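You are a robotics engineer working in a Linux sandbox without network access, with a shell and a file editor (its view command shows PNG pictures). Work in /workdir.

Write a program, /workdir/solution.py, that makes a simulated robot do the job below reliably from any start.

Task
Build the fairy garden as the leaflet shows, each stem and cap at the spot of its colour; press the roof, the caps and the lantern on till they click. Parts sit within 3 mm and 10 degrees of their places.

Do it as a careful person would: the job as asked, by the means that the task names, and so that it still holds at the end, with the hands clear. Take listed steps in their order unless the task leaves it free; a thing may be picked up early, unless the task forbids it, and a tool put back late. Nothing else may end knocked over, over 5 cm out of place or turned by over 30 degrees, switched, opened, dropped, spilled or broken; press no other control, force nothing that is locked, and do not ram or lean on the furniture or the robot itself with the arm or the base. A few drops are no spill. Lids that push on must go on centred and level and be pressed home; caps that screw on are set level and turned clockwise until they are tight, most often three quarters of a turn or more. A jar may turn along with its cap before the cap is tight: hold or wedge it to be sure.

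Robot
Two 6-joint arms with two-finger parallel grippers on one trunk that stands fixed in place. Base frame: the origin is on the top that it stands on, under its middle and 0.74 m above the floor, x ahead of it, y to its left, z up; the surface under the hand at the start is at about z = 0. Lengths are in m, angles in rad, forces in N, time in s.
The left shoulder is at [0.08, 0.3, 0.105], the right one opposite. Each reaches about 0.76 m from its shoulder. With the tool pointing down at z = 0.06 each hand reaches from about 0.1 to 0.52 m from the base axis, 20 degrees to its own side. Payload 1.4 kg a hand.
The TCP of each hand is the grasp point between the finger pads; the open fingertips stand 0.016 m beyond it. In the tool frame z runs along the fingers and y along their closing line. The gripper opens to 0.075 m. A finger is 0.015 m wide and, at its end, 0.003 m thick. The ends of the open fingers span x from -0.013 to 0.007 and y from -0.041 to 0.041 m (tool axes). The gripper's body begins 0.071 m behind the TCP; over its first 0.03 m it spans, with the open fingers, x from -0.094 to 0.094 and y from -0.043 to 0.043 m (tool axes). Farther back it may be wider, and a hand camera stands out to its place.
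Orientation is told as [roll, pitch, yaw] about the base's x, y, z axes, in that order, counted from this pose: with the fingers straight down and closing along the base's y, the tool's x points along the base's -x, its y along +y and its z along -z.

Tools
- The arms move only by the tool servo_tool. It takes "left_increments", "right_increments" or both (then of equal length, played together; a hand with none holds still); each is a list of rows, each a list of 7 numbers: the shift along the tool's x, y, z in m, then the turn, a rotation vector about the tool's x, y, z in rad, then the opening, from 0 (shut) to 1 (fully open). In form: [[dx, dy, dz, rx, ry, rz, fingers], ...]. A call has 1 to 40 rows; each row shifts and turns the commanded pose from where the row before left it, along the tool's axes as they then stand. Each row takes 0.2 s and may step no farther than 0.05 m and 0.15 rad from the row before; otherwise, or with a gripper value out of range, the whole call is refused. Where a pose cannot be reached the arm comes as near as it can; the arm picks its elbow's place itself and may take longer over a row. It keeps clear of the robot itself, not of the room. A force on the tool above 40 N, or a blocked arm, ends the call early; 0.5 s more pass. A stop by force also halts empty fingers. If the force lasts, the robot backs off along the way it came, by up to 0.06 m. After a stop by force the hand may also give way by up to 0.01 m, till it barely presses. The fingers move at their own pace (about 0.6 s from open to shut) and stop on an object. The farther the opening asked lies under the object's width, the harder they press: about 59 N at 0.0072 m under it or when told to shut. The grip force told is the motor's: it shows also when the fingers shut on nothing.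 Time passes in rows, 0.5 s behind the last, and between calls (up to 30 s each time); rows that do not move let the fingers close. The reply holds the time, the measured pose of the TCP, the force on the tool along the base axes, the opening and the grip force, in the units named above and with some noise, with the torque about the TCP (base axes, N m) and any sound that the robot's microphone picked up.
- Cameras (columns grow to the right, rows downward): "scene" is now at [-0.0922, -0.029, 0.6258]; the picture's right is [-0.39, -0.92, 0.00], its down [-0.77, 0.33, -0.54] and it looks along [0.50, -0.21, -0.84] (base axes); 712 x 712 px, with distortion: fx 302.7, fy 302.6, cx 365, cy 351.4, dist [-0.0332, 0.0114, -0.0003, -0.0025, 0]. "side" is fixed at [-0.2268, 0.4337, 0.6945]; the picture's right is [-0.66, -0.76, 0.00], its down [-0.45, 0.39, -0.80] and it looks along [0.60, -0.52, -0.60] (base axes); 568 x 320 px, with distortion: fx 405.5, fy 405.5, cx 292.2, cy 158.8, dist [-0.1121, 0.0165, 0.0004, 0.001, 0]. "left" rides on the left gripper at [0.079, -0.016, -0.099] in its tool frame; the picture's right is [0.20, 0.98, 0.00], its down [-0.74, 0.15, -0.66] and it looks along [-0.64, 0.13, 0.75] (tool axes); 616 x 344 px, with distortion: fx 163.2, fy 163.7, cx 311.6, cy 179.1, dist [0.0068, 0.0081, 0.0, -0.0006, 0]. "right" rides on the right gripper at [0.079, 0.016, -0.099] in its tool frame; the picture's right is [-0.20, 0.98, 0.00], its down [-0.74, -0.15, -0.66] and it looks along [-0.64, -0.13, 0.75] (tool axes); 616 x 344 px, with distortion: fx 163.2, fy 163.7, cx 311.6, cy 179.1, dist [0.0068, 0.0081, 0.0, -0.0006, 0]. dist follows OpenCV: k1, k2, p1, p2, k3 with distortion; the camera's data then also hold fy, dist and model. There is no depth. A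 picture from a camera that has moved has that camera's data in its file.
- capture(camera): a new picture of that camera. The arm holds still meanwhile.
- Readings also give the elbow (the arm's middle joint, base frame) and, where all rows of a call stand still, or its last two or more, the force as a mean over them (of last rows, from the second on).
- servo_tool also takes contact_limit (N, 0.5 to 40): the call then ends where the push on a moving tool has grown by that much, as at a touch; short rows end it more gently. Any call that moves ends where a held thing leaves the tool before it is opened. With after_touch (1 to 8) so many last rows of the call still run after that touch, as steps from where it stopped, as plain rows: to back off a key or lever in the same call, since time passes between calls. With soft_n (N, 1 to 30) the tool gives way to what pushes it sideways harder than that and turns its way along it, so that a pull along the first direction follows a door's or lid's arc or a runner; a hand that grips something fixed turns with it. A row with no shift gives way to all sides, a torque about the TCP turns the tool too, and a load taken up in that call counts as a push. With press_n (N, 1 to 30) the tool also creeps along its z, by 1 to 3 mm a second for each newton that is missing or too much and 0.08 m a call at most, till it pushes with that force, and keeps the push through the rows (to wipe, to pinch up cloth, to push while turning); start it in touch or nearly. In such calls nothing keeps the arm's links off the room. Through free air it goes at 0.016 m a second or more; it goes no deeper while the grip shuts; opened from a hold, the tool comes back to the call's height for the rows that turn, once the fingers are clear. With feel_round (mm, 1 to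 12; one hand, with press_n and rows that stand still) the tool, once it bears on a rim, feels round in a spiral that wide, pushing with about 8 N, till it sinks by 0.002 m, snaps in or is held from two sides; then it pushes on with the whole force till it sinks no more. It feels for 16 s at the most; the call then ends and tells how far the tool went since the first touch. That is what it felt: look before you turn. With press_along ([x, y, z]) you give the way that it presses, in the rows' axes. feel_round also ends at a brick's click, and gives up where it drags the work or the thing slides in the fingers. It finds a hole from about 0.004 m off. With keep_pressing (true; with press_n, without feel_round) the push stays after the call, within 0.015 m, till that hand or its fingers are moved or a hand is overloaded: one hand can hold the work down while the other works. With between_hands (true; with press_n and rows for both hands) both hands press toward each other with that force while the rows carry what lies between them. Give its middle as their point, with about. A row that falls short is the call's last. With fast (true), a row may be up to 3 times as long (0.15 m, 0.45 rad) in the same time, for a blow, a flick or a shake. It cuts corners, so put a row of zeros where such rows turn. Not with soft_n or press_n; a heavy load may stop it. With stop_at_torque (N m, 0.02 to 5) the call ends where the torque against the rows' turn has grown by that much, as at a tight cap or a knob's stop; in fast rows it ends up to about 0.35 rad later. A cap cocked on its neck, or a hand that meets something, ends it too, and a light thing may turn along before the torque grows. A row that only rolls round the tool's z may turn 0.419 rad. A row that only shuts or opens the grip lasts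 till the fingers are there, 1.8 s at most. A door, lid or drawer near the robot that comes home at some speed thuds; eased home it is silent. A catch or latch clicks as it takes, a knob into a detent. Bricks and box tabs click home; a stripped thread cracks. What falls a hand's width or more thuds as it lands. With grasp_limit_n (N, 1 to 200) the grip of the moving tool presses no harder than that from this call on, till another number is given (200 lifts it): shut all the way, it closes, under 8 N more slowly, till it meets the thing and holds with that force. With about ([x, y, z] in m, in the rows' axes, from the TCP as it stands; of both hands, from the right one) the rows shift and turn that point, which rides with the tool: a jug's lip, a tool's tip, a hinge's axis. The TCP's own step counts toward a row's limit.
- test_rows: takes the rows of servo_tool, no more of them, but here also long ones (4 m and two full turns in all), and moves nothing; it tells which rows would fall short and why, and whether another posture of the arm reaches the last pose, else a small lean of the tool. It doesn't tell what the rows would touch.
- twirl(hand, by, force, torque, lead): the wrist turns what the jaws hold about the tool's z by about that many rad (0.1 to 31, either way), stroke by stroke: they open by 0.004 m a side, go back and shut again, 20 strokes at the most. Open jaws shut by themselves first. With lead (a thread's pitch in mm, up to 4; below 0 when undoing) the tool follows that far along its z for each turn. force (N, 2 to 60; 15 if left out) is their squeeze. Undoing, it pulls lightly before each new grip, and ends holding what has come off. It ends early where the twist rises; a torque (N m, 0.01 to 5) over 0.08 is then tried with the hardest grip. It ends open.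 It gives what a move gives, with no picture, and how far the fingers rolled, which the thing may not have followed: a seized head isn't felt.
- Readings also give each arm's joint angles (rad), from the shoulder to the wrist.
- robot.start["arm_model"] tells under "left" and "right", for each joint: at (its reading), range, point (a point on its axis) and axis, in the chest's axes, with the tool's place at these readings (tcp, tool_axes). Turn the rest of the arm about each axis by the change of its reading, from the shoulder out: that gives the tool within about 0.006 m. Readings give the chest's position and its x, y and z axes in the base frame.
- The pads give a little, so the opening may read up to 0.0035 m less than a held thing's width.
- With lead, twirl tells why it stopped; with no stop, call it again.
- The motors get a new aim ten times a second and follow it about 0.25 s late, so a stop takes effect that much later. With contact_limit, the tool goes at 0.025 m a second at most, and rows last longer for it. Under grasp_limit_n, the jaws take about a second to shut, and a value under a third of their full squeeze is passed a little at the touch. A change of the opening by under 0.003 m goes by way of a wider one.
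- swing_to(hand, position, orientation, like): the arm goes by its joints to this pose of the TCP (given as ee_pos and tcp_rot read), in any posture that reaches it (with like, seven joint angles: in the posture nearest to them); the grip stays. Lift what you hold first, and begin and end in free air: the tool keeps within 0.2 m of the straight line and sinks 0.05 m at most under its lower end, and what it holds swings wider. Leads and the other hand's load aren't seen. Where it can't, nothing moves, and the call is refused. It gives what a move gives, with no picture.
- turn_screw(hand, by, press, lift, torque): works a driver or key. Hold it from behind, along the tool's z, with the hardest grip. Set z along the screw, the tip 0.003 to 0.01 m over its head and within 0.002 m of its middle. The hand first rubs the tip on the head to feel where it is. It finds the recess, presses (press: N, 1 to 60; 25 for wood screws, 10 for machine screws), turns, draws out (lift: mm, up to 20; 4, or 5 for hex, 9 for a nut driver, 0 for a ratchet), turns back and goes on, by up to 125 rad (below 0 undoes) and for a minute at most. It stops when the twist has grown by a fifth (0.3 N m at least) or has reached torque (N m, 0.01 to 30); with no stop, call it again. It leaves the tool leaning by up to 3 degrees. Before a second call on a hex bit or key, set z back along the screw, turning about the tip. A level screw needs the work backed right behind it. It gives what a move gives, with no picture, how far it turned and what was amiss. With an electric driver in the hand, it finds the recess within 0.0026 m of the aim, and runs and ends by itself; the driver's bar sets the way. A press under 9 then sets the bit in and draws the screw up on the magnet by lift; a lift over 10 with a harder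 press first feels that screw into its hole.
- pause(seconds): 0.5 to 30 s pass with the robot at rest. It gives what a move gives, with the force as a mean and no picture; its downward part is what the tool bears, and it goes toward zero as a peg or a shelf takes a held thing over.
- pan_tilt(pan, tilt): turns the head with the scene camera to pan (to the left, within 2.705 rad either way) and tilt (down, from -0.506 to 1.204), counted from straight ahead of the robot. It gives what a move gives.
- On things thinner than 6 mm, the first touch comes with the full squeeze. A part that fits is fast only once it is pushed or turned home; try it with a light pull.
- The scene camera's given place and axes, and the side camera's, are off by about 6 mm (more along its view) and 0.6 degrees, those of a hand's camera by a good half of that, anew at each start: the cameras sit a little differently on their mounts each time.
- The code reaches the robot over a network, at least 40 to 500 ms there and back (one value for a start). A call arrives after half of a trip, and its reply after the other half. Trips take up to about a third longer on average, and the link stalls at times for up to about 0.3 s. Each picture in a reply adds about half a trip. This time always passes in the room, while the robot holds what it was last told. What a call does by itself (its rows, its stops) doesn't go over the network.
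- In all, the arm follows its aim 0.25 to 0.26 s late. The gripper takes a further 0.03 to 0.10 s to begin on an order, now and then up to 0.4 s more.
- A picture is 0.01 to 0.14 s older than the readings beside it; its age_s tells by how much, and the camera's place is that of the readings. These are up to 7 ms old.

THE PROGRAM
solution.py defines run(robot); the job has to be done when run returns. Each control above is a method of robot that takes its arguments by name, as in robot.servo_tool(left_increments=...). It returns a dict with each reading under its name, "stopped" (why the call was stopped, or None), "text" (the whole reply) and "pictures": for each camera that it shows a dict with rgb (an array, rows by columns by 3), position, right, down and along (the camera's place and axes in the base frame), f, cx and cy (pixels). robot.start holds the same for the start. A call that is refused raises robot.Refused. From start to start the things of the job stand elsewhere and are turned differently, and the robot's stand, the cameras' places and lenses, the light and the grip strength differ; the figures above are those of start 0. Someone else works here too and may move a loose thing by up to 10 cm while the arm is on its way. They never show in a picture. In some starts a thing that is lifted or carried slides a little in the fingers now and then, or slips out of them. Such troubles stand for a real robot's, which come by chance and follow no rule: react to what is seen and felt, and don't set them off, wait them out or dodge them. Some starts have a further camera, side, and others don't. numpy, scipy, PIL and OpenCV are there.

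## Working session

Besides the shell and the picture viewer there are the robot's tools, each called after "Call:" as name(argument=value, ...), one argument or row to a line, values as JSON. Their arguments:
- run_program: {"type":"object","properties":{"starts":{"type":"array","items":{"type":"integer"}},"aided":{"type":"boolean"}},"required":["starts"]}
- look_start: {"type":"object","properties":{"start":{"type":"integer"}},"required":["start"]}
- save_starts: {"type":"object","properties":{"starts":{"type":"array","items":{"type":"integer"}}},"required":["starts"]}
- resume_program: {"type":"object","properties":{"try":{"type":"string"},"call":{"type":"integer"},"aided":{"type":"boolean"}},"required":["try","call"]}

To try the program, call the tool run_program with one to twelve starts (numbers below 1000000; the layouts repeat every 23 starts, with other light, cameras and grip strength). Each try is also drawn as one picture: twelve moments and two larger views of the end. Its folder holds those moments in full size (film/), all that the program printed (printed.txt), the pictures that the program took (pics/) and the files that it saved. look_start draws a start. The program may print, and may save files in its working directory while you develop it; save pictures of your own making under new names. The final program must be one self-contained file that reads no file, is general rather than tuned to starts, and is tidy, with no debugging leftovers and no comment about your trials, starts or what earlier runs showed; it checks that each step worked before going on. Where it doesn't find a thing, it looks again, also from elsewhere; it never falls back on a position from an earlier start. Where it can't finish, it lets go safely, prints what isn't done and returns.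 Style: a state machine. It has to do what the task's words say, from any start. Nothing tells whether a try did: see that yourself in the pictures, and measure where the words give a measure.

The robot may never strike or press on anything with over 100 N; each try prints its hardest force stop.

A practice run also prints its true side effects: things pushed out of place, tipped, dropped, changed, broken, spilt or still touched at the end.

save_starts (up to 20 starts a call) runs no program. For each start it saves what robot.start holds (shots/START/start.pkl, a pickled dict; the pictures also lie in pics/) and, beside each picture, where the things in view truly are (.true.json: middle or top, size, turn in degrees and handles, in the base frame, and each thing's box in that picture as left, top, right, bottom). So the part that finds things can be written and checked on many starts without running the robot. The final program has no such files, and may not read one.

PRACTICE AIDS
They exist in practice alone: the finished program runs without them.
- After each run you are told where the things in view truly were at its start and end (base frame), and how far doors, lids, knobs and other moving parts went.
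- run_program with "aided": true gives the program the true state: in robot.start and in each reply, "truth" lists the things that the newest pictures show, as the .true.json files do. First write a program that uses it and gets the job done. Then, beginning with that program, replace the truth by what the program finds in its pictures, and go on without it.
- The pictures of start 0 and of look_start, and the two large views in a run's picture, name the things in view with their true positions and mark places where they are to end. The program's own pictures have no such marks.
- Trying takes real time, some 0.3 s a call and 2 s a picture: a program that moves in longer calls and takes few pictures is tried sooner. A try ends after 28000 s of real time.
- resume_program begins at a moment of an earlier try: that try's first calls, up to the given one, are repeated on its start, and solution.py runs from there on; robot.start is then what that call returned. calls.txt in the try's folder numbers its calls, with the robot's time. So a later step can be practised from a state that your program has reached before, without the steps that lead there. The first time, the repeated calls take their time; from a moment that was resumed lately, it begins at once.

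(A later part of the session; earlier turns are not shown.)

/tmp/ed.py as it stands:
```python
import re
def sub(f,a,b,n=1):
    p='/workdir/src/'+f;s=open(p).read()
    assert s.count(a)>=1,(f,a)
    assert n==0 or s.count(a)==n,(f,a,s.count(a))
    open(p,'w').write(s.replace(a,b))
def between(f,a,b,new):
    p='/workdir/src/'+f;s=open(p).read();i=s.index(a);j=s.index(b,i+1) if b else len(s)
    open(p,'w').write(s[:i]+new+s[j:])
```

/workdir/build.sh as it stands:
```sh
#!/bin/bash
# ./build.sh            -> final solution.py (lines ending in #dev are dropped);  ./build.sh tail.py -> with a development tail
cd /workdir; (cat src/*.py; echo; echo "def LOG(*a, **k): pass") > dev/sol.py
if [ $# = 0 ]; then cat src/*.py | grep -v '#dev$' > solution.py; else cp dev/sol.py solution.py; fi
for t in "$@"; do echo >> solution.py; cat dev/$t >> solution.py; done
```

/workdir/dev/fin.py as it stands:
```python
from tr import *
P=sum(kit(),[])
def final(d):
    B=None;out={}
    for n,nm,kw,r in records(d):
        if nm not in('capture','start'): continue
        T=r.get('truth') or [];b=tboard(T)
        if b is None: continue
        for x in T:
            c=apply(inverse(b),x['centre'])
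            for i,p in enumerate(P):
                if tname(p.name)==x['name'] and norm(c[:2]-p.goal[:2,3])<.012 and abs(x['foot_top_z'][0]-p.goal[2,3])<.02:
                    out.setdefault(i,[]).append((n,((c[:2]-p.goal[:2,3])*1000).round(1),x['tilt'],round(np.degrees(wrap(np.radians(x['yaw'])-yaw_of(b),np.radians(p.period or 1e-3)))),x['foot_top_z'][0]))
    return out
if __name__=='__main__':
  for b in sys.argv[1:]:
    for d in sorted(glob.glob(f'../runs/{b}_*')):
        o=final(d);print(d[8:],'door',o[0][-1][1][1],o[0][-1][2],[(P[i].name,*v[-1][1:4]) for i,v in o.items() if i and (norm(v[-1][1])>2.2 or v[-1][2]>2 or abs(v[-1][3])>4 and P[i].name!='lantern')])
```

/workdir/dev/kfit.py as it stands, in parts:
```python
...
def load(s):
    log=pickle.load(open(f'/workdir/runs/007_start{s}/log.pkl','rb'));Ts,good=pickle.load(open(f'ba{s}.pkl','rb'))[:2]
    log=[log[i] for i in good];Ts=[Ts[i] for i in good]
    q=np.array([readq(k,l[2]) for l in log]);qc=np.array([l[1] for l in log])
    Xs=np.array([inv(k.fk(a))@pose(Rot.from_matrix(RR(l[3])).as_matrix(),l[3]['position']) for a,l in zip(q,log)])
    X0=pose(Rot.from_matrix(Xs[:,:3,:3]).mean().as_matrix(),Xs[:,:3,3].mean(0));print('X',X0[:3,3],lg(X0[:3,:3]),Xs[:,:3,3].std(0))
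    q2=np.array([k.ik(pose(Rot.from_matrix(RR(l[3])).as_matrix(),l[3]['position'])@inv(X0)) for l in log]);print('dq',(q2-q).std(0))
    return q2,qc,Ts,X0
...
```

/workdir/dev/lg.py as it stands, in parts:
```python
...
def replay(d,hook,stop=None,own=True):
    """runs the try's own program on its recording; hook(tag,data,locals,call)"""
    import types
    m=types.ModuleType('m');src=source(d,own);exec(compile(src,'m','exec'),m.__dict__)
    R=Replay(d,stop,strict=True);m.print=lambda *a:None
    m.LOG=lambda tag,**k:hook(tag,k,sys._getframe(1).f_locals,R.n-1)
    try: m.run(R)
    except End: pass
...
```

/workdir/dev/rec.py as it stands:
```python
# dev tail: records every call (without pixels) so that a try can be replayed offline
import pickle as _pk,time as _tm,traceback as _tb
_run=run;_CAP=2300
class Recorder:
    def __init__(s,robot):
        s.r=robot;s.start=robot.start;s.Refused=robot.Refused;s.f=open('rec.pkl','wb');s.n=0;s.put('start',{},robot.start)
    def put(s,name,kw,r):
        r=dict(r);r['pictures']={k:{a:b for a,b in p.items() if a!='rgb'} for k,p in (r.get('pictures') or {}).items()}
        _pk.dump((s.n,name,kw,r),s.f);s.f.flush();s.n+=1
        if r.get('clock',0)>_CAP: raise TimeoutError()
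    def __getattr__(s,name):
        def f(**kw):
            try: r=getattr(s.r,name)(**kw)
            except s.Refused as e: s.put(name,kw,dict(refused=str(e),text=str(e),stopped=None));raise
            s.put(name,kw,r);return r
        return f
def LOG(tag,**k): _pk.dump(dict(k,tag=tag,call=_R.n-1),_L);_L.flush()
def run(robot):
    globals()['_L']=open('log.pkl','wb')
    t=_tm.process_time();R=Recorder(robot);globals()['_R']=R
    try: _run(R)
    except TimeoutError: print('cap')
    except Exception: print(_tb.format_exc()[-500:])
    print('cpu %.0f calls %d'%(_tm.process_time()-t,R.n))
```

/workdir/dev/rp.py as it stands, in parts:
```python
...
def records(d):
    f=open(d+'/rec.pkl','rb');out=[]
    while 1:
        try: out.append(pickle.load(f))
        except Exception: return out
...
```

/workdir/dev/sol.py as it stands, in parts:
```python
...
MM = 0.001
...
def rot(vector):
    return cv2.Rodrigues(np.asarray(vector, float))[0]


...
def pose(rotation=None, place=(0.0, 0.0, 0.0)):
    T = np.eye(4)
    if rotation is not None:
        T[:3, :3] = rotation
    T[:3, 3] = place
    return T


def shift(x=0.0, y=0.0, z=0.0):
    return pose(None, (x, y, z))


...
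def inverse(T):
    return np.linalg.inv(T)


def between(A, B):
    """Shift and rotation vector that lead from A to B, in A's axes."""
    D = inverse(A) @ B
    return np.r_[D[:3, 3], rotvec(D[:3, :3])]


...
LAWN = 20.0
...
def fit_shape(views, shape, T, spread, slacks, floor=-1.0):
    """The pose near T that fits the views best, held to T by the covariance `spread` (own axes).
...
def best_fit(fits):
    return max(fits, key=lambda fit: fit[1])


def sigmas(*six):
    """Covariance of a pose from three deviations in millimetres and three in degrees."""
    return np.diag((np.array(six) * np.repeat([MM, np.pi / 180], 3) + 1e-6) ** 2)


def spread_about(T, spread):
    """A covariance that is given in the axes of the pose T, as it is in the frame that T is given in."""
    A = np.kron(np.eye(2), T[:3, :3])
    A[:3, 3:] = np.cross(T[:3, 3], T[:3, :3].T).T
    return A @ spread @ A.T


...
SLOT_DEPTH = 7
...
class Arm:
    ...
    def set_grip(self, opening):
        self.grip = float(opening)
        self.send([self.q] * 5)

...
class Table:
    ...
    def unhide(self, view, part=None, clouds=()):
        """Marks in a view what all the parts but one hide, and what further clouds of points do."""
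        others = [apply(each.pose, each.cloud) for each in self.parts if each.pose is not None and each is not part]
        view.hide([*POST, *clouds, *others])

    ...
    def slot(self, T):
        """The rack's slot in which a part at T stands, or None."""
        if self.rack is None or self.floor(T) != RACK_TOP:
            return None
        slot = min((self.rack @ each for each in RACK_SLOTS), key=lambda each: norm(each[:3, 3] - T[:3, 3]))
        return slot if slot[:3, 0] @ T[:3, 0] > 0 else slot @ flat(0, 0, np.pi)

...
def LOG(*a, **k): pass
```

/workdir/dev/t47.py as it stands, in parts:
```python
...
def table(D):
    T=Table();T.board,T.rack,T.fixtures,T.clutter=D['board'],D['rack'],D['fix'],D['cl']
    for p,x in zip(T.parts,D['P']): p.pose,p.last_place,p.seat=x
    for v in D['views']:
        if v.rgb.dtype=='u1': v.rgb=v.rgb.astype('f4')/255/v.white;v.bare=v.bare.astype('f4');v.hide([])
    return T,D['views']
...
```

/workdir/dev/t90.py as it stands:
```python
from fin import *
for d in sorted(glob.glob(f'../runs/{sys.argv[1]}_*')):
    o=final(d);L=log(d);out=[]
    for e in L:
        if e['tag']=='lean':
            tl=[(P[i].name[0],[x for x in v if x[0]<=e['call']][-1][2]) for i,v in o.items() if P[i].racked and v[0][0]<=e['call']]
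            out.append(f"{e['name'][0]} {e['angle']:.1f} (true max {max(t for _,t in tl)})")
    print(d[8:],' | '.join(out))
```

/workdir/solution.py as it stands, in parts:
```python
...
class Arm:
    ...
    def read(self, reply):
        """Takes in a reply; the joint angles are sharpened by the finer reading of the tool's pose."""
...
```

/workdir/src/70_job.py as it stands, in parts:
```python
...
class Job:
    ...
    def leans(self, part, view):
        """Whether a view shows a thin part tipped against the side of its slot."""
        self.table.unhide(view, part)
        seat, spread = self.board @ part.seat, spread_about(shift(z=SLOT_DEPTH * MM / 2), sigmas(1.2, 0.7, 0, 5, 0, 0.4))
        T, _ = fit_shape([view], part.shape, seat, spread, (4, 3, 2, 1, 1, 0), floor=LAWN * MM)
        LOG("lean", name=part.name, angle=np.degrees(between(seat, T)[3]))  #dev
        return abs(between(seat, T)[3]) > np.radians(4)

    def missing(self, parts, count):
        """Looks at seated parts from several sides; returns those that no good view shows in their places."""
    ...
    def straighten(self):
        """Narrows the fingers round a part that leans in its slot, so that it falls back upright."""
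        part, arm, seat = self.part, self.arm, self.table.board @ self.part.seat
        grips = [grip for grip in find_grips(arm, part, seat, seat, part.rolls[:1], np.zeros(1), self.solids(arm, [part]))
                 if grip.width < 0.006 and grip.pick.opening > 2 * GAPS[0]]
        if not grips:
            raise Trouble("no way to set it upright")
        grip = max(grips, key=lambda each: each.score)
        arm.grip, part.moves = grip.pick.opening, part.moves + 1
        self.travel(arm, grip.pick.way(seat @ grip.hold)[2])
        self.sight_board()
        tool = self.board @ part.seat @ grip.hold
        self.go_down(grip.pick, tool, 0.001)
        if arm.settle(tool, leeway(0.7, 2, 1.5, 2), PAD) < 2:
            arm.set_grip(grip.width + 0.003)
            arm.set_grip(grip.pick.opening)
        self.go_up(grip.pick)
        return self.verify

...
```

```bash
cd /workdir/dev; export OMP_NUM_THREADS=1 OPENBLAS_NUM_THREADS=1; cat > t91.py <<'EOF'
from fin import *
def work(d):
    o=final(d);out=[];st={}
    def hook(tag,k,loc,call):
        if tag=='state': st['s']=k['state']
        if tag!='verify' or not loc['part'].racked: return
        part,view,seat=loc['part'],loc['view'],loc['seat'];i=loc['self'].table.parts.index(part)
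        tr=[x for x in o[i] if x[0]<=call][-1]
        pv=shift(z=.0035);sp=spread_about(pv,sigmas(1.2,0.7,0,5,0,0.4));r=[];r2=[]
        for a in(-.175,0,.175):
            S=seat@pv@pose(rot([a,0,0]))@inverse(pv)
            T,q=fit_shape([view],part.shape,S,sp,(4,3,2,1,1,0) if a==0 else (2,1,1,0),LAWN*MM);r.append((np.degrees(between(seat,T)[3]),q/part.usual_fit))
            T,q=fit_shape([view],part.shape,S,spread_about(pv,sigmas(1.0,0.4,0,0.5,0,0.4)),(2,1,1,0),LAWN*MM);r2.append((np.degrees(between(seat,T)[3]),q/part.usual_fit,between(S@pv,T@pv)[1]*1e3))
        out.append((d[8:],part.name,call,st['s'],tr[2],k['worth'],r,r2))
    replay(d,hook);return out
if __name__=='__main__':
    from multiprocessing import Pool
    ds=[d for b in sys.argv[2:] for d in sorted(glob.glob(f'../runs/{b}*'))]
    with Pool(2) as p: R=sum(p.map(work,ds,1),[])
    pickle.dump(R,open(sys.argv[1],'wb'))
EOF
time python3 t91.py /tmp/lean30.pkl 030 029 024; cat > t92.py <<'EOF'
import pickle,sys,numpy as np
R=sum((pickle.load(open(f,'rb')) for f in sys.argv[1:]),[])
for st in('verify','_v','inspect'):
  X=[x for x in R if x[3]==st];print(st,len(X))
  for d,n,c,s,t,w,r,r2 in X:
    a=max(r,key=lambda e:e[1]);g=max(r2[0][1],r2[2][1])-r2[1][1]
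    if t>4 or abs(a[0])>2.5 or g>-.03: print(d,n,c,'true',t,'w%.1f'%w,'mid %.1f %.2f best %.1f %.2f'%(*r[1],*a),'| gain %.2f'%g,np.round(r2,2).tolist())
EOF
python3 t92.py /tmp/lean30.pkl | cut -c1-170 | head -120
```

```text
verify 95
029_start224 door 70 true 8 w1.1 mid 7.9 1.25 best 8.6 1.26 | gain 0.50 [[-9.55, 0.37, -0.56], [0.42, 0.76, -0.5], [9.68, 1.26, 0.36]]
024_start186 door 73 true 8 w1.1 mid 8.0 1.24 best 8.6 1.26 | gain 0.59 [[-9.59, 0.31, -0.52], [0.42, 0.67, -0.5], [9.64, 1.26, 0.45]]
024_start188 door 72 true 8 w1.1 mid 7.9 1.17 best 8.6 1.18 | gain 0.47 [[-9.67, 0.29, -0.42], [0.33, 0.69, -0.39], [9.74, 1.16, 0.31]]
024_start190 fence 660 true 10 w1.1 mid 8.0 1.30 best 8.8 1.31 | gain 0.81 [[-9.31, -0.02, -1.07], [-0.29, 0.47, 0.25], [9.85, 1.28, 0.02]]
024_start193 door 102 true 8 w1.1 mid 7.7 1.34 best 7.7 1.34 | gain 0.50 [[-9.55, 0.42, -0.56], [0.34, 0.82, -0.41], [9.59, 1.32, 0.43]]
_v 36
030_start224 door 82 true 10 w1.1 mid -7.1 1.57 best -7.1 1.57 | gain 0.11 [[-9.68, 1.55, -0.38], [-0.41, 1.44, 0.59], [10.1, 1.15, -0.05]]
030_start224 fence 132 true 10 w1.0 mid 9.8 1.46 best 10.0 1.48 | gain 0.98 [[-9.28, -0.22, -1.31], [0.66, 0.5, -1.16], [10.07, 1.47, -0.08]]
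030_start224 fence 183 true 10 w1.0 mid 1.6 0.55 best -9.2 1.04 | gain 0.38 [[-9.98, 0.98, 0.16], [0.16, 0.6, -0.23], [9.24, -0.03, 1.01]]
030_start230 door 100 true 10 w1.1 mid -6.9 1.61 best -6.9 1.61 | gain 0.08 [[-9.74, 1.58, -0.33], [-0.46, 1.5, 0.63], [10.01, 1.24, 0.06]]
030_start230 fence 149 true 10 w1.0 mid -9.5 1.43 best -9.5 1.43 | gain 0.38 [[-10.0, 1.44, -0.2], [-0.44, 1.06, 0.58], [9.35, 0.7, 0.97]]
030_start230 fence 199 true 10 w1.0 mid -9.3 1.43 best -10.2 1.45 | gain 0.36 [[-9.98, 1.45, -0.24], [-0.54, 1.1, 0.78], [9.47, 0.7, 0.83]]
030_start231 door 85 true 10 w1.1 mid -7.2 1.58 best -7.2 1.58 | gain 0.09 [[-9.68, 1.56, -0.38], [-0.41, 1.47, 0.59], [10.02, 1.17, 0.03]]
030_start231 fence 136 true 10 w1.0 mid 8.2 1.32 best 8.2 1.32 | gain 1.13 [[-9.46, -0.39, -0.97], [0.45, 0.12, -0.83], [9.89, 1.25, -0.06]]
030_start231 fence 184 true 10 w1.0 mid -9.1 1.23 best -9.7 1.24 | gain 0.69 [[-9.91, 1.24, -0.21], [-0.4, 0.56, 0.62], [9.48, 0.3, 0.81]]
030_start233 door 109 true 10 w1.1 mid -7.2 1.54 best -7.2 1.54 | gain 0.13 [[-9.72, 1.53, -0.33], [-0.44, 1.39, 0.62], [10.08, 1.08, -0.06]]
030_start233 fence 155 true 10 w1.0 mid 8.6 1.43 best 8.6 1.43 | gain 0.93 [[-9.39, -0.05, -1.01], [0.64, 0.49, -1.02], [9.93, 1.42, 0.07]]
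030_start233 fence 203 true 10 w1.1 mid -10.9 1.41 best -11.6 1.42 | gain 0.44 [[-10.13, 1.4, -0.3], [-0.85, 0.96, 1.11], [9.38, 0.46, 1.0]]
030_start236 door 100 true 9 w1.1 mid -6.2 1.57 best -7.1 1.58 | gain 0.05 [[-9.58, 1.54, -0.5], [-0.37, 1.49, 0.51], [9.94, 1.25, 0.15]]
030_start236 fence 176 true 10 w1.0 mid -9.7 1.46 best -10.6 1.48 | gain 0.38 [[-10.0, 1.48, -0.21], [-0.82, 1.1, 1.18], [9.47, 0.5, 0.82]]
030_start236 fence 247 true 10 w1.1 mid 8.5 1.48 best 8.5 1.48 | gain 1.01 [[-9.1, 0.11, -1.5], [0.62, 0.47, -0.99], [9.91, 1.47, -0.05]]
030_start237 door 80 true 10 w1.1 mid -7.4 1.58 best -8.2 1.58 | gain 0.14 [[-9.67, 1.57, -0.39], [-0.31, 1.43, 0.46], [10.08, 1.19, -0.02]]
030_start237 fence 133 true 10 w1.0 mid 8.5 1.27 best 8.5 1.27 | gain 1.13 [[-9.6, -0.25, -0.69], [0.41, 0.14, -0.68], [9.96, 1.27, 0.02]]
030_start237 fence 180 true 10 w1.0 mid -8.5 1.26 best -9.5 1.26 | gain 0.56 [[-9.93, 1.28, -0.25], [-0.5, 0.72, 0.75], [9.51, 0.47, 0.81]]
030_start237 fence 191 true 10 w1.0 mid -9.1 1.27 best -9.9 1.28 | gain 0.64 [[-9.91, 1.29, -0.29], [-0.47, 0.65, 0.68], [9.51, 0.4, 0.8]]
inspect 313
029_start201 door 850 true 0 w0.6 mid -5.9 1.31 best -5.9 1.31 | gain -0.07 [[-9.61, 1.17, -0.54], [-0.08, 1.24, 0.04], [9.63, 1.03, 0.5]]
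029_start201 door 854 true 0 w0.8 mid -1.0 1.39 best 4.9 1.51 | gain 0.06 [[-9.79, 1.2, -0.3], [0.15, 1.41, -0.2], [9.62, 1.46, 0.51]]
029_start201 fence 854 true 0 w0.3 mid -2.7 1.49 best -2.7 1.49 | gain -0.34 [[-9.15, 1.17, -1.41], [-0.25, 1.51, -0.02], [9.69, 1.1, 0.5]]
029_start201 door 857 true 0 w0.7 mid 0.9 1.47 best 4.5 1.49 | gain -0.03 [[-9.57, 1.3, -0.53], [0.17, 1.48, -0.23], [9.54, 1.45, 0.58]]
029_start201 fence 857 true 0 w1.0 mid 3.7 1.46 best 3.7 1.46 | gain -0.18 [[-9.22, 1.22, -1.12], [0.45, 1.45, 0.01], [9.07, 1.27, 1.71]]
029_start208 door 695 true 0 w0.9 mid -0.6 0.50 best -9.2 0.51 | gain 0.06 [[-10.02, 0.52, -0.01], [-0.02, 0.46, 0.03], [9.62, -0.36, 0.45]]
029_start208 door 700 true 0 w0.8 mid -6.8 1.10 best 4.2 1.20 | gain -0.22 [[-9.63, 1.05, -0.53], [0.14, 1.27, -0.19], [9.6, 0.99, 0.57]]
029_start208 door 702 true 0 w0.8 mid 0.9 1.39 best 4.1 1.45 | gain -0.02 [[-9.52, 1.3, -0.58], [0.36, 1.43, -0.36], [9.38, 1.4, 0.89]]
029_start210 door 818 true 0 w0.5 mid 0.9 0.44 best -9.3 0.52 | gain 0.08 [[-10.02, 0.48, -0.01], [-0.0, 0.4, 0.01], [9.17, -0.67, 0.97]]
029_start210 door 820 true 0 w0.9 mid 0.7 1.43 best 3.6 1.44 | gain -0.10 [[-9.49, 1.28, -0.62], [0.25, 1.45, -0.22], [9.65, 1.34, 0.54]]
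029_start211 door 636 true 0 w0.6 mid -0.7 1.37 best 5.1 1.39 | gain -0.02 [[-9.72, 1.23, -0.39], [0.07, 1.37, -0.14], [9.72, 1.35, 0.37]]
029_start211 door 638 true 0 w0.8 mid -0.4 1.28 best 4.4 1.37 | gain -0.03 [[-9.8, 1.11, -0.28], [0.15, 1.32, -0.17], [9.78, 1.29, 0.3]]
029_start211 door 640 true 0 w0.7 mid -6.2 0.96 best 3.2 0.97 | gain -0.02 [[-9.88, 0.86, -0.17], [-0.05, 0.88, 0.07], [9.84, 0.31, 0.24]]
029_start211 door 643 true 0 w0.8 mid -4.4 1.25 best 3.7 1.39 | gain 0.01 [[-9.69, 1.08, -0.39], [0.21, 1.28, -0.24], [9.79, 1.29, 0.34]]
029_start212 door 607 true 0 w0.7 mid -3.6 1.28 best 5.5 1.38 | gain 0.05 [[-9.81, 1.14, -0.27], [0.08, 1.3, -0.12], [9.77, 1.35, 0.32]]
029_start212 fence 607 true 0 w0.9 mid -2.6 1.45 best -2.6 1.45 | gain -0.32 [[-9.28, 1.08, -1.28], [-0.25, 1.46, -0.13], [9.37, 1.14, 1.04]]
029_start212 door 609 true 0 w0.7 mid -7.4 0.87 best -7.4 0.87 | gain -0.20 [[-9.84, 0.8, -0.17], [0.12, 1.0, -0.15], [9.67, -0.5, 0.44]]
029_start213 door 833 true 0 w0.8 mid -2.1 1.31 best 4.2 1.36 | gain -0.05 [[-9.45, 1.15, -0.7], [0.25, 1.32, -0.31], [9.54, 1.27, 0.61]]
029_start213 fence 835 true 0 w0.7 mid -1.2 0.98 best -10.7 1.03 | gain 0.06 [[-9.96, 1.03, -0.38], [-0.13, 0.97, -0.02], [9.4, 0.64, 1.0]]
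029_start213 fence 835 true 0 w0.8 mid 0.6 0.75 best -10.9 0.95 | gain 0.03 [[-10.12, 0.92, 0.08], [-0.1, 0.89, 0.16], [9.76, 0.04, 0.46]]
029_start213 fence 838 true 0 w1.0 mid -0.6 0.79 best -0.6 0.79 | gain -0.03 [[-10.15, 0.78, -0.05], [-0.05, 0.81, -0.14], [9.98, 0.22, 0.11]]
029_start213 fence 838 true 0 w0.9 mid 7.6 0.48 best -12.1 0.73 | gain 0.03 [[-10.21, 0.61, 0.17], [-0.01, 0.58, -0.07], [10.05, 0.44, 0.05]]
029_start213 fence 838 true 0 w0.6 mid 1.2 0.46 best 12.2 0.59 | gain -0.20 [[-9.99, 0.07, -0.07], [0.09, 0.56, -0.13], [10.09, 0.36, -0.05]]
029_start213 door 840 true 0 w0.8 mid -2.9 1.37 best 4.3 1.45 | gain 0.02 [[-9.51, 1.25, -0.59], [0.36, 1.38, -0.44], [9.44, 1.4, 0.71]]
029_start215 door 620 true 0 w0.9 mid -5.7 1.24 best 4.2 1.36 | gain -0.03 [[-9.36, 1.15, -0.74], [0.39, 1.28, -0.45], [9.6, 1.24, 0.56]]
029_start215 door 622 true 0 w0.7 mid 1.5 1.40 best 5.0 1.44 | gain -0.01 [[-9.69, 1.25, -0.4], [0.25, 1.41, -0.28], [9.54, 1.4, 0.63]]
029_start216 fence 678 true 0 w0.7 mid 1.7 0.95 best 9.9 1.06 | gain 0.16 [[-9.38, 0.7, -0.91], [0.22, 0.91, -0.24], [9.92, 1.06, 0.26]]
029_start216 fence 678 true 0 w0.8 mid 0.2 0.81 best -1.3 0.81 | gain -0.03 [[-9.62, 0.49, -0.61], [0.03, 0.81, 0.01], [9.92, 0.78, 0.19]]
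029_start216 fence 678 true 0 w0.7 mid -0.8 0.84 best 6.4 0.87 | gain -0.13 [[-9.91, 0.58, -0.2], [-0.01, 0.9, 0.05], [10.01, 0.77, 0.05]]
029_start216 door 680 true 0 w0.7 mid -7.1 1.19 best 3.0 1.22 | gain -0.11 [[-9.63, 1.13, -0.54], [0.12, 1.24, -0.17], [9.63, 0.92, 0.53]]
029_start216 fence 682 true 0 w0.9 mid -0.9 0.83 best 9.8 0.88 | gain 0.02 [[-9.35, 0.27, -0.92], [-0.17, 0.86, 0.18], [9.97, 0.88, 0.08]]
029_start216 fence 682 true 0 w0.8 mid -0.0 0.64 best 10.1 0.92 | gain 0.17 [[-10.01, 0.22, -0.03], [-0.02, 0.74, 0.12], [10.09, 0.91, -0.07]]
029_start216 fence 682 true 0 w0.6 mid -2.5 0.56 best 9.7 0.71 | gain 0.17 [[-10.0, 0.4, -0.05], [-0.09, 0.54, 0.17], [10.0, 0.71, 0.05]]
029_start221 door 772 true 0 w0.7 mid -5.9 1.16 best 3.2 1.26 | gain -0.13 [[-9.64, 1.05, -0.51], [0.01, 1.18, -0.05], [9.52, 0.99, 0.63]]
029_start221 door 774 true 0 w0.8 mid -3.9 1.30 best 4.4 1.37 | gain 0.05 [[-9.75, 1.09, -0.36], [0.04, 1.26, -0.09], [9.76, 1.31, 0.32]]
029_start221 door 776 true 0 w0.7 mid 0.3 1.42 best 5.6 1.50 | gain 0.06 [[-9.86, 1.25, -0.21], [0.14, 1.43, -0.17], [9.69, 1.49, 0.43]]
029_start221 fence 776 true 0 w0.9 mid -2.6 1.43 best -2.6 1.43 | gain -0.21 [[-9.13, 1.23, -1.6], [-0.28, 1.43, -0.13], [9.2, 1.19, 1.25]]
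029_start224 door 668 true 10 w0.6 mid -7.6 0.73 best 9.5 1.07 | gain 0.81 [[-9.94, 0.7, -0.0], [0.34, 0.29, -0.47], [9.91, 1.1, 0.12]]
029_start224 door 671 true 10 w0.8 mid -0.0 1.02 best 10.8 1.47 | gain 0.44 [[-9.78, 0.8, -0.28], [0.1, 1.02, -0.14], [10.18, 1.46, -0.2]]
029_start224 fence 673 true 0 w0.8 mid 0.5 0.90 best -10.2 0.99 | gain 0.04 [[-10.04, 0.97, -0.01], [0.06, 0.94, -0.07], [9.78, 0.27, 0.41]]
029_start224 door 675 true 10 w0.7 mid 1.5 1.11 best 10.5 1.42 | gain 0.32 [[-9.67, 0.84, -0.48], [0.24, 1.11, -0.35], [10.1, 1.42, -0.08]]
029_start224 fence 675 true 0 w0.9 mid 2.8 1.51 best 2.8 1.51 | gain -0.30 [[-9.31, 1.23, -1.04], [0.33, 1.52, 0.04], [9.22, 1.17, 1.41]]
029_start225 door 656 true 0 w0.7 mid -4.8 1.37 best -4.8 1.37 | gain -0.10 [[-9.63, 1.2, -0.51], [-0.01, 1.32, -0.03], [9.62, 1.22, 0.5]]
029_start225 door 659 true 0 w0.4 mid -1.5 0.03 best 4.4 0.11 | gain 0.04 [[-10.03, -0.01, 0.0], [-0.03, -0.04, 0.15], [9.01, -1.4, 1.14]]
029_start225 door 661 true 0 w0.8 mid 0.3 1.43 best 4.5 1.54 | gain 0.05 [[-9.66, 1.23, -0.44], [0.23, 1.45, -0.27], [9.63, 1.5, 0.52]]
029_start225 door 663 true 0 w0.7 mid -7.6 0.90 best -8.5 0.90 | gain -0.22 [[-9.78, 0.84, -0.24], [0.17, 1.05, -0.22], [9.29, -0.4, 1.04]]
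029_start229 door 669 true 0 w0.8 mid -1.3 1.34 best 4.9 1.44 | gain -0.03 [[-9.61, 1.21, -0.51], [0.25, 1.38, -0.27], [9.64, 1.36, 0.52]]
029_start229 door 672 true 0 w0.7 mid -6.9 0.97 best 3.3 1.01 | gain -0.03 [[-9.91, 0.89, -0.14], [0.03, 0.92, -0.04], [9.94, 0.35, 0.1]]
029_start229 door 674 true 0 w0.8 mid 1.3 1.39 best 4.3 1.41 | gain -0.03 [[-9.86, 1.18, -0.22], [0.19, 1.38, -0.22], [9.71, 1.35, 0.42]]
024_start186 door 622 true 10 w0.7 mid -1.3 0.93 best 9.9 1.28 | gain 0.36 [[-9.69, 0.63, -0.44], [0.01, 0.92, -0.08], [10.01, 1.28, -0.0]]
024_start186 door 624 true 10 w0.6 mid -7.9 0.75 best 9.3 0.93 | gain 0.65 [[-9.94, 0.72, -0.04], [0.3, 0.28, -0.39], [9.86, 0.93, 0.21]]
024_start186 door 627 true 10 w0.6 mid 4.3 1.06 best 11.6 1.33 | gain 0.26 [[-9.91, 0.82, -0.14], [0.08, 1.04, -0.11], [10.16, 1.3, -0.16]]
024_start186 door 629 true 10 w0.9 mid 2.0 0.93 best 10.3 1.30 | gain 0.39 [[-9.56, 0.67, -0.52], [0.41, 0.92, -0.46], [10.15, 1.31, -0.18]]
024_start187 door 719 true 0 w0.8 mid -3.9 1.24 best 5.2 1.40 | gain 0.09 [[-9.68, 1.08, -0.4], [0.18, 1.27, -0.23], [9.66, 1.35, 0.47]]
024_start187 door 721 true 0 w0.8 mid -2.9 1.30 best 5.4 1.38 | gain 0.01 [[-9.62, 1.11, -0.49], [0.09, 1.29, -0.15], [9.6, 1.3, 0.54]]
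024_start187 door 723 true 0 w0.8 mid 3.4 1.49 best 5.5 1.49 | gain -0.00 [[-9.73, 1.31, -0.36], [0.31, 1.47, -0.36], [9.58, 1.47, 0.61]]
024_start187 fence 723 true 0 w1.0 mid -2.7 1.43 best -2.7 1.43 | gain -0.15 [[-8.91, 1.32, -1.43], [-0.64, 1.46, 0.57], [8.23, 1.28, 1.52]]
024_start187 fence 723 true 0 w1.0 mid -2.8 1.27 best -2.8 1.27 | gain -0.07 [[-8.95, 1.21, -1.69], [-0.37, 1.28, 0.11], [9.14, 1.05, 1.34]]
024_start187 fence 726 true 0 w0.7 mid -0.3 0.89 best -11.1 0.99 | gain 0.07 [[-10.22, 0.97, 0.32], [-0.05, 0.89, 0.01], [10.04, 0.09, -0.02]]
024_start187 fence 726 true 0 w0.7 mid -0.3 0.65 best 11.1 0.70 | gain -0.04 [[-9.97, 0.14, -0.11], [-0.05, 0.69, 0.09], [10.1, 0.65, -0.1]]
024_start188 door 715 true 10 w0.7 mid -0.7 0.91 best 10.2 1.19 | gain 0.29 [[-9.71, 0.52, -0.42], [0.03, 0.9, -0.13], [10.03, 1.19, 0.04]]
024_start188 door 717 true 10 w0.8 mid -0.0 0.91 best 10.7 1.15 | gain 0.23 [[-9.83, 0.51, -0.24], [0.05, 0.9, -0.09], [10.12, 1.14, -0.1]]
024_start188 door 720 true 10 w0.8 mid 4.8 1.07 best 11.2 1.40 | gain 0.37 [[-9.79, 0.83, -0.29], [0.18, 1.03, -0.28], [10.24, 1.39, -0.25]]
024_start188 door 722 true 10 w0.8 mid -5.8 0.53 best 9.8 0.78 | gain 1.35 [[-9.79, 0.41, -0.22], [0.32, -0.58, -0.38], [9.98, 0.76, -0.03]]
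024_start189 door 611 true 0 w0.8 mid -2.4 1.34 best 4.5 1.40 | gain 0.01 [[-9.78, 1.17, -0.31], [0.06, 1.34, -0.09], [9.77, 1.36, 0.34]]
024_start189 fence 611 true 0 w0.9 mid -2.8 1.45 best -2.8 1.45 | gain -0.30 [[-9.21, 1.06, -1.34], [-0.26, 1.45, -0.12], [9.28, 1.15, 1.16]]
024_start189 door 613 true 0 w0.7 mid -7.6 0.81 best -7.6 0.81 | gain -0.22 [[-9.84, 0.75, -0.19], [-0.03, 0.97, 0.05], [9.65, -0.91, 0.5]]
024_start189 door 615 true 0 w0.6 mid -3.3 1.35 best -3.3 1.35 | gain -0.12 [[-9.88, 1.21, -0.21], [-0.06, 1.34, 0.07], [9.8, 1.22, 0.28]]
024_start190 door 932 true 0 w0.8 mid -6.4 1.03 best -6.4 1.03 | gain -0.07 [[-9.47, 0.9, -0.65], [0.17, 0.97, -0.15], [9.49, -0.16, 0.6]]
024_start190 fence 932 true 10 w0.7 mid -2.0 0.61 best 7.4 1.07 | gain 0.38 [[-9.69, 0.19, -0.35], [-0.14, 0.64, -0.21], [9.76, 1.03, -0.5]]
024_start190 door 936 true 0 w0.8 mid -1.7 1.36 best 4.9 1.44 | gain 0.04 [[-9.77, 1.19, -0.31], [0.05, 1.37, -0.08], [9.7, 1.41, 0.4]]
024_start190 fence 936 true 10 w0.9 mid 7.5 1.45 best 8.0 1.46 | gain 0.37 [[-8.55, 0.5, -2.13], [1.37, 1.08, -1.95], [9.58, 1.45, 0.3]]
024_start190 fence 936 true 0 w0.8 mid 1.4 1.48 best 2.7 1.49 | gain -0.33 [[-9.38, 1.02, -0.96], [0.22, 1.47, -0.21], [9.36, 1.14, 1.06]]
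024_start190 fence 939 true 10 w1.0 mid -2.3 0.80 best -3.6 0.82 | gain 0.08 [[-9.51, 0.57, -0.78], [-0.17, 0.56, 0.14], [9.86, 0.64, 0.15]]
024_start191 door 701 true 0 w0.6 mid -2.7 1.26 best 3.5 1.34 | gain -0.11 [[-9.72, 1.2, -0.44], [0.16, 1.31, -0.19], [9.64, 1.21, 0.49]]
024_start191 door 703 true 0 w0.8 mid -2.1 1.25 best 4.5 1.37 | gain 0.02 [[-9.8, 1.12, -0.28], [0.18, 1.28, -0.21], [9.8, 1.3, 0.29]]
024_start191 door 706 true 0 w0.7 mid -8.4 0.78 best -8.4 0.78 | gain 0.09 [[-10.03, 0.75, 0.02], [-0.03, 0.66, 0.06], [9.82, -0.9, 0.3]]
024_start191 fence 708 true 0 w0.7 mid 0.2 0.75 best -10.2 0.90 | gain 0.15 [[-10.08, 0.9, 0.07], [0.07, 0.74, -0.15], [9.88, 0.21, 0.18]]
024_start192 door 621 true 0 w0.6 mid -6.5 0.94 best -6.5 0.94 | gain 0.21 [[-9.95, 0.87, -0.06], [-0.1, 0.66, 0.12], [9.86, -0.09, 0.2]]
024_start192 door 623 true 0 w0.9 mid -5.8 1.31 best 4.0 1.42 | gain -0.05 [[-9.38, 1.21, -0.73], [0.34, 1.33, -0.37], [9.5, 1.28, 0.64]]
024_start192 door 626 true 0 w0.7 mid -0.6 1.48 best 5.3 1.52 | gain 0.00 [[-9.7, 1.36, -0.37], [0.14, 1.48, -0.14], [9.58, 1.48, 0.6]]
024_start192 fence 626 true 0 w1.0 mid -3.8 1.48 best -3.1 1.50 | gain -0.19 [[-9.21, 1.3, -1.36], [-0.58, 1.49, 0.06], [8.73, 1.28, 1.73]]
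024_start192 door 628 true 0 w0.6 mid -1.6 1.39 best 3.2 1.40 | gain -0.10 [[-9.88, 1.23, -0.2], [-0.01, 1.4, -0.0], [9.81, 1.31, 0.28]]
024_start193 door 744 true 10 w0.6 mid -4.7 0.74 best 10.1 1.16 | gain 0.49 [[-9.68, 0.6, -0.39], [0.18, 0.68, -0.31], [10.0, 1.17, 0.06]]
024_start193 fence 746 true 0 w0.7 mid 4.0 0.82 best 9.5 1.14 | gain 0.39 [[-8.39, 0.4, -1.24], [0.37, 0.76, 0.35], [9.75, 1.14, 0.6]]
024_start193 fence 746 true 0 w0.8 mid 2.8 0.79 best 8.4 1.05 | gain 0.47 [[-9.08, 0.36, -1.07], [0.06, 0.59, 0.03], [9.72, 1.07, 0.37]]
024_start193 door 749 true 10 w0.9 mid 0.5 1.08 best 10.9 1.43 | gain 0.35 [[-9.51, 0.88, -0.57], [0.14, 1.08, -0.19], [10.27, 1.43, -0.28]]
024_start193 door 751 true 10 w0.8 mid -1.4 0.65 best 9.9 1.07 | gain 0.47 [[-9.73, 0.38, -0.33], [0.18, 0.6, -0.22], [9.97, 1.07, 0.08]]
024_start195 door 685 true 0 w0.8 mid -1.6 1.43 best 4.9 1.52 | gain 0.03 [[-9.85, 1.19, -0.22], [0.05, 1.45, -0.1], [9.69, 1.48, 0.43]]
024_start195 fence 685 true 0 w0.8 mid -2.7 1.44 best -2.7 1.44 | gain -0.52 [[-9.29, 0.85, -1.14], [-0.18, 1.45, -0.19], [9.68, 0.93, 0.45]]
024_start195 door 688 true 0 w0.7 mid -6.5 0.73 best -6.5 0.73 | gain -0.12 [[-9.98, 0.59, -0.01], [-0.09, 0.71, 0.14], [9.77, -1.2, 0.36]]
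024_start195 fence 688 true 0 w0.6 mid 10.2 0.97 best 10.2 0.97 | gain 0.10 [[-9.98, 0.88, -0.06], [-0.03, 0.87, 0.03], [10.13, 0.97, -0.11]]
024_start195 fence 688 true 0 w0.7 mid 10.6 0.28 best -9.6 0.58 | gain -0.08 [[-9.97, 0.6, -0.11], [0.14, 0.69, -0.25], [10.1, 0.29, -0.08]]
real	9m17.222s
user	15m45.376s
sys	0m4.618s
```

```bash
cd /tmp; cat > e2.py <<'EOF'
from ed import *
between('70_job.py','    def leans(self','    def missing(','''    def leans(self, part, view):
        """Whether a view shows a thin part tipped against the side of its slot."""
        self.table.unhide(view, part)
        seat, pivot = self.board @ part.seat, shift(z=SLOT_DEPTH * MM / 2)
        spread = spread_about(pivot, sigmas(1.2, 0.7, 0, 5, 0, 0.4))
        guesses = [seat @ pivot @ pose(rot([angle, 0, 0])) @ inverse(pivot) for angle in np.radians([-10, 0, 10])]
        T, _ = best_fit(fit_shape([view], part.shape, guess, spread, (3, 2, 1, 1, 0), LAWN * MM) for guess in guesses)
        LOG("lean", name=part.name, angle=np.degrees(between(seat, T)[3]))  #dev
        return abs(between(seat, T)[3]) > np.radians(4.5)

''')
EOF
python3 e2.py; cd /workdir/dev; export OMP_NUM_THREADS=1; python3 - <<'EOF'
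from fin import *
d=rd('237');print(d)
for e in log(d):
    if 180<=e['call']<=201 and e['tag'] in('state','nudge','lean'): print(e['call'],e['tag'],e.get('state'),np.round(e.get('gap',0),1))
for n,nm,kw,r in records(d):
    if 184<=n<=201: print(n,nm,r.get('right_opening'),r.get('right_ee_pos'),r.get('right_grasp_force'))
EOF
```

```text
/workdir/runs/030_start237
180 lean None 0
180 state choose 0
180 state straighten 0
185 nudge None [-1.6  1.   0.3 -0.  -0.1  0.1]
187 nudge None [-1.3  0.8  0.2 -0.1 -0.2  0.3]
190 state _v 0
191 lean None 0
191 state choose 0
191 state straighten 0
199 state _v 0
200 lean None 0
200 state choose 0
200 state <lambda> 0
200 state finish 0
201 state report 0
184 servo_tool 0.0269 [0.191, -0.2864, 0.047] 0.0
185 servo_tool 0.0269 [0.1907, -0.2863, 0.0471] 0.0
186 swing_to 0.0269 [0.1908, -0.2866, 0.047] 0.1
187 servo_tool 0.0269 [0.1889, -0.2865, 0.0472] 0.2
188 servo_tool 0.0079 [0.1898, -0.2868, 0.0475] 0.0
189 servo_tool 0.0269 [0.1898, -0.2869, 0.0474] 0.0
190 servo_tool 0.0269 [0.1922, -0.2864, 0.1131] 0.1
191 capture None None None
192 servo_tool 0.0269 [0.1902, -0.2844, 0.1134] 0.0
193 capture None None None
194 servo_tool 0.0269 [0.1878, -0.2855, 0.0734] 0.1
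195 servo_tool 0.0269 [0.1894, -0.2861, 0.0498] 0.0
196 servo_tool 0.0079 [0.1895, -0.286, 0.0499] 0.1
197 servo_tool 0.0269 [0.1896, -0.286, 0.0499] 0.1
198 swing_to 0.0269 [0.1896, -0.2859, 0.0499] 0.1
199 servo_tool 0.0269 [0.1917, -0.2855, 0.1148] 0.0
200 capture None None None
201 servo_tool 0.0269 [0.1362, -0.4502, 0.1853] 0.0
```

```bash
cd /tmp; cat > e3.py <<'EOF'
from ed import *
sub('70_job.py','arm.set_grip(grip.width + 0.003)','arm.set_grip(grip.width + 0.002)')
EOF
python3 e3.py; cd /workdir; ./build.sh rec.py lean.py
```

```text
(no output)
```

Call:
run_program(
  starts=[224,237,232,234],
  aided=true,
)

```text
start 224: the program ran to its end; ended at 430 s after 195 calls; force stops 0; side effects: none; picture: runs/031_start224/film.png
truly, at the start (base frame, m): garden base middle [0.305, -0.383, 0.015], turned -96.0 degrees; electric tea light middle [0.225, -0.154, 0.017], turned -125.0 degrees; lower storey middle [0.298, -0.18, 0.023], turned -77.0 degrees; upper storey middle [0.375, -0.164, 0.019], turned -88.0 degrees; chimney pot middle [0.449, -0.229, 0.01], turned -122.0 degrees; cottage door middle [0.226, -0.071, 0.025], turned -88.0 degrees; picket fence middle [0.266, -0.069, 0.021], turned -88.0 degrees; picket fence middle [0.306, -0.068, 0.021], turned -88.0 degrees; picket fence middle [0.346, -0.066, 0.021], turned -88.0 degrees; tall stem middle [0.249, -0.568, 0.03], turned -62.0 degrees; medium stem middle [0.466, -0.527, 0.023], turned -79.0 degrees; short stem middle [0.407, -0.686, 0.016], turned -82.0 degrees; lamp post middle [0.398, -0.616, 0.033], turned -101.0 degrees; tree stump middle [0.474, -0.724, 0.01], turned -63.0 degrees; little bridge middle [0.173, -0.587, 0.016], turned -71.0 degrees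; cottage roof middle [0.479, -0.104, 0.032], turned -97.0 degrees
truly, at the end (base frame, m): garden base middle [0.305, -0.383, 0.015], turned -96.0 degrees; electric tea light middle [0.225, -0.154, 0.017], turned -125.0 degrees; lower storey middle [0.298, -0.18, 0.023], turned -77.0 degrees; upper storey middle [0.375, -0.164, 0.019], turned -88.0 degrees; chimney pot middle [0.449, -0.229, 0.01], turned -122.0 degrees; cottage door middle [0.314, -0.309, 0.033], turned -96.0 degrees; picket fence middle [0.243, -0.274, 0.029], turned -96.0 degrees; picket fence middle [0.237, -0.33, 0.029], turned 84.0 degrees; picket fence middle [0.347, -0.066, 0.021], turned -88.0 degrees; tall stem middle [0.249, -0.568, 0.03], turned -62.0 degrees; medium stem middle [0.466, -0.527, 0.023], turned -79.0 degrees; short stem middle [0.407, -0.686, 0.016], turned -82.0 degrees; lamp post middle [0.398, -0.616, 0.033], turned -101.0 degrees; tree stump middle [0.474, -0.724, 0.01], turned -63.0 degrees; little bridge middle [0.173, -0.587, 0.016], turned -71.0 degrees; cottage roof middle [0.479, -0.104, 0.032], turned -97.0 degrees
door askew True
door askew False
fence askew True
fence askew False
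fence askew True
fence askew False
not done: tea light, lower storey, upper storey, roof, chimney pot, lamp post, tall stem, medium stem, short stem, lantern, purple cap, yellow cap, blue cap, stump, bridge, fence
cpu 14 calls 196

start 237: the program ran to its end; ended at 337 s after 195 calls; force stops 0; side effects: none; picture: runs/031_start237/film.png
truly, at the start (base frame, m): garden base middle [0.259, -0.336, 0.015], turned -93.0 degrees; electric tea light middle [0.152, -0.149, 0.017], turned -61.0 degrees; lower storey middle [0.288, -0.14, 0.023], turned -123.0 degrees; upper storey middle [0.452, -0.251, 0.019], turned -112.0 degrees; chimney pot middle [0.356, -0.15, 0.01], turned -93.0 degrees; cottage door middle [0.087, -0.059, 0.025], turned -71.0 degrees; picket fence middle [0.125, -0.046, 0.021], turned -71.0 degrees; picket fence middle [0.163, -0.033, 0.021], turned -71.0 degrees; picket fence middle [0.201, -0.02, 0.021], turned -71.0 degrees; tall stem middle [0.476, -0.473, 0.03], turned -80.0 degrees; medium stem middle [0.436, -0.487, 0.023], turned -96.0 degrees; short stem middle [0.465, -0.65, 0.016], turned -97.0 degrees; lamp post middle [0.481, -0.531, 0.033], turned -58.0 degrees; tree stump middle [0.445, -0.699, 0.01], turned -85.0 degrees; little bridge middle [0.33, -0.545, 0.016], turned -103.0 degrees; cottage roof middle [0.484, -0.025, 0.032], turned -86.0 degrees
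truly, at the end (base frame, m): garden base middle [0.259, -0.336, 0.015], turned -93.0 degrees; electric tea light middle [0.152, -0.149, 0.017], turned -61.0 degrees; lower storey middle [0.335, -0.064, 0.023], turned -124.0 degrees; upper storey middle [0.452, -0.251, 0.019], turned -112.0 degrees; chimney pot middle [0.356, -0.15, 0.01], turned -93.0 degrees; cottage door middle [0.264, -0.262, 0.033], turned -93.0 degrees; picket fence middle [0.187, -0.288, 0.029], turned -93.0 degrees; picket fence middle [0.19, -0.231, 0.029], turned -93.0 degrees; picket fence middle [0.2, -0.02, 0.021], turned -71.0 degrees; tall stem middle [0.476, -0.473, 0.03], turned -80.0 degrees; medium stem middle [0.436, -0.487, 0.023], turned -96.0 degrees; short stem middle [0.465, -0.65, 0.016], turned -97.0 degrees; lamp post middle [0.481, -0.531, 0.033], turned -58.0 degrees; tree stump middle [0.445, -0.699, 0.01], turned -85.0 degrees; little bridge middle [0.33, -0.545, 0.016], turned -103.0 degrees; cottage roof middle [0.484, -0.025, 0.032], turned -86.0 degrees
door askew True
door askew False
fence askew True
fence askew False
fence askew True
fence askew False
not done: tea light, lower storey, upper storey, roof, chimney pot, lamp post, tall stem, medium stem, short stem, lantern, purple cap, yellow cap, blue cap, stump, bridge, fence
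cpu 16 calls 196

start 232: the program ran to its end; ended at 310 s after 188 calls; force stops 0; side effects: none; picture: runs/031_start232/film.png
truly, at the start (base frame, m): garden base middle [0.293, -0.344, 0.015], turned -86.0 degrees; electric tea light middle [0.208, -0.131, 0.017], turned -113.0 degrees; lower storey middle [0.287, -0.139, 0.023], turned -84.0 degrees; upper storey middle [0.391, -0.146, 0.019], turned -98.0 degrees; chimney pot middle [0.392, -0.056, 0.01], turned -92.0 degrees; cottage door middle [0.227, -0.044, 0.025], turned -94.0 degrees; picket fence middle [0.267, -0.046, 0.021], turned -94.0 degrees; picket fence middle [0.307, -0.049, 0.021], turned -94.0 degrees; picket fence middle [0.347, -0.051, 0.021], turned -94.0 degrees; tall stem middle [0.44, -0.43, 0.03], turned -64.0 degrees; medium stem middle [0.44, -0.495, 0.023], turned -98.0 degrees; short stem middle [0.393, -0.588, 0.016], turned -87.0 degrees; lamp post middle [0.501, -0.558, 0.033], turned -114.0 degrees; tree stump middle [0.477, -0.692, 0.01], turned -127.0 degrees; little bridge middle [0.129, -0.518, 0.016], turned -68.0 degrees; cottage roof middle [0.471, -0.027, 0.032], turned -89.0 degrees
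truly, at the end (base frame, m): garden base middle [0.293, -0.344, 0.015], turned -86.0 degrees; electric tea light middle [0.208, -0.131, 0.017], turned -113.0 degrees; lower storey middle [0.287, -0.139, 0.023], turned -84.0 degrees; upper storey middle [0.391, -0.146, 0.019], turned -98.0 degrees; chimney pot middle [0.392, -0.056, 0.01], turned -92.0 degrees; cottage door middle [0.289, -0.269, 0.033], turned -86.0 degrees; picket fence middle [0.212, -0.247, 0.029], turned -86.0 degrees; picket fence middle [0.216, -0.303, 0.029], turned 94.0 degrees; picket fence middle [0.346, -0.051, 0.021], turned -94.0 degrees; tall stem middle [0.44, -0.43, 0.03], turned -64.0 degrees; medium stem middle [0.44, -0.495, 0.023], turned -98.0 degrees; short stem middle [0.393, -0.588, 0.016], turned -87.0 degrees; lamp post middle [0.501, -0.558, 0.033], turned -114.0 degrees; tree stump middle [0.477, -0.692, 0.01], turned -127.0 degrees; little bridge middle [0.129, -0.518, 0.016], turned -68.0 degrees; cottage roof middle [0.471, -0.027, 0.032], turned -89.0 degrees
door askew True
door askew False
fence askew True
fence askew False
fence askew True
fence askew False
not done: tea light, lower storey, upper storey, roof, chimney pot, lamp post, tall stem, medium stem, short stem, lantern, purple cap, yellow cap, blue cap, stump, bridge, fence
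cpu 15 calls 189

start 234: the program ran to its end; ended at 347 s after 200 calls; force stops 0; side effects: none; picture: runs/031_start234/film.png
truly, at the start (base frame, m): garden base middle [0.347, -0.288, 0.015], turned -91.0 degrees; electric tea light middle [0.101, -0.147, 0.017], turned -118.0 degrees; lower storey middle [0.31, -0.101, 0.023], turned -89.0 degrees; upper storey middle [0.4, -0.097, 0.019], turned -79.0 degrees; chimney pot middle [0.457, -0.077, 0.01], turned -92.0 degrees; cottage door middle [0.205, 0.01, 0.025], turned -94.0 degrees; picket fence middle [0.244, 0.007, 0.021], turned -94.0 degrees; picket fence middle [0.284, 0.004, 0.021], turned -94.0 degrees; picket fence middle [0.324, 0.001, 0.021], turned -94.0 degrees; tall stem middle [0.265, -0.485, 0.03], turned -53.0 degrees; medium stem middle [0.362, -0.527, 0.023], turned -108.0 degrees; short stem middle [0.315, -0.577, 0.016], turned -114.0 degrees; lamp post middle [0.448, -0.492, 0.033], turned -107.0 degrees; tree stump middle [0.572, -0.584, 0.01], turned -122.0 degrees; little bridge middle [0.172, -0.522, 0.016], turned -77.0 degrees; cottage roof middle [0.436, 0.023, 0.032], turned -79.0 degrees
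truly, at the end (base frame, m): garden base middle [0.347, -0.288, 0.015], turned -91.0 degrees; electric tea light middle [0.101, -0.147, 0.017], turned -118.0 degrees; lower storey middle [0.31, -0.101, 0.023], turned -89.0 degrees; upper storey middle [0.4, -0.097, 0.019], turned -79.0 degrees; chimney pot middle [0.457, -0.077, 0.01], turned -92.0 degrees; cottage door middle [0.35, -0.213, 0.033], turned -91.0 degrees; picket fence middle [0.275, -0.185, 0.029], turned -91.0 degrees; picket fence middle [0.274, -0.241, 0.029], turned -91.0 degrees; picket fence middle [0.324, 0.001, 0.021], turned -94.0 degrees; tall stem middle [0.265, -0.485, 0.03], turned -53.0 degrees; medium stem middle [0.362, -0.527, 0.023], turned -108.0 degrees; short stem middle [0.315, -0.577, 0.016], turned -114.0 degrees; lamp post middle [0.448, -0.492, 0.033], turned -107.0 degrees; tree stump middle [0.572, -0.584, 0.01], turned -122.0 degrees; little bridge middle [0.172, -0.522, 0.016], turned -77.0 degrees; cottage roof middle [0.436, 0.023, 0.032], turned -79.0 degrees
door askew True
door askew False
fence askew True
fence askew True
fence askew False
fence askew True
fence askew False
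not done: tea light, lower storey, upper storey, roof, chimney pot, lamp post, tall stem, medium stem, short stem, lantern, purple cap, yellow cap, blue cap, stump, bridge, fence
cpu 14 calls 201
```

```bash
cd /workdir/dev; export OMP_NUM_THREADS=1 OPENBLAS_NUM_THREADS=1; python3 t90.py 031; python3 fin.py 031; cd ..; ./build.sh; cp -r src /tmp/src032; cp solution.py /tmp/solution032.py
python3 - <<'EOF'
import ast,re
s=open('/workdir/solution.py').read();t=ast.parse(s)
print('lines',s.count('\n'),'LOG' in s,'#dev' in s,max(map(len,s.split('\n'))))
names=set(n.name for n in ast.walk(t) if isinstance(n,(ast.FunctionDef,ast.ClassDef)))|{n.id for n in ast.walk(t) if isinstance(n,ast.Name)}|{n.attr for n in ast.walk(t) if isinstance(n,ast.Attribute) and isinstance(n.ctx,ast.Store)}
print([n for n in names if len(re.findall(r'\b'+n+r'\b',s))<2])
print([l for l in s.split('\n') if len(l)>132])
EOF
```

```text
031_start224 d -8.1 (true max 10) | d 1.4 (true max 0) | f 10.2 (true max 10) | f -1.2 (true max 0) | f -9.4 (true max 10) | f 2.1 (true max 0)
031_start232 d -8.3 (true max 10) | d 1.0 (true max 0) | f 8.3 (true max 10) | f -0.5 (true max 0) | f 9.2 (true max 10) | f 0.1 (true max 0)
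031_start234 d -8.2 (true max 10) | d 1.3 (true max 0) | f 9.6 (true max 10) | f 8.6 (true max 10) | f -2.1 (true max 0) | f -9.6 (true max 10) | f 0.1 (true max 0)
031_start237 d -8.4 (true max 10) | d 1.4 (true max 0) | f 8.6 (true max 10) | f -1.8 (true max 0) | f -9.6 (true max 10) | f -0.5 (true max 0)
031_start224 door -0.3 0 []
031_start232 door -0.3 0 []
031_start234 door 0.2 0 []
031_start237 door -0.4 0 []
lines 2469 False False 132
['tuple', 'isinstance', 'map', 'str', 'ValueError', 'Exception', 'bool']
[]
```

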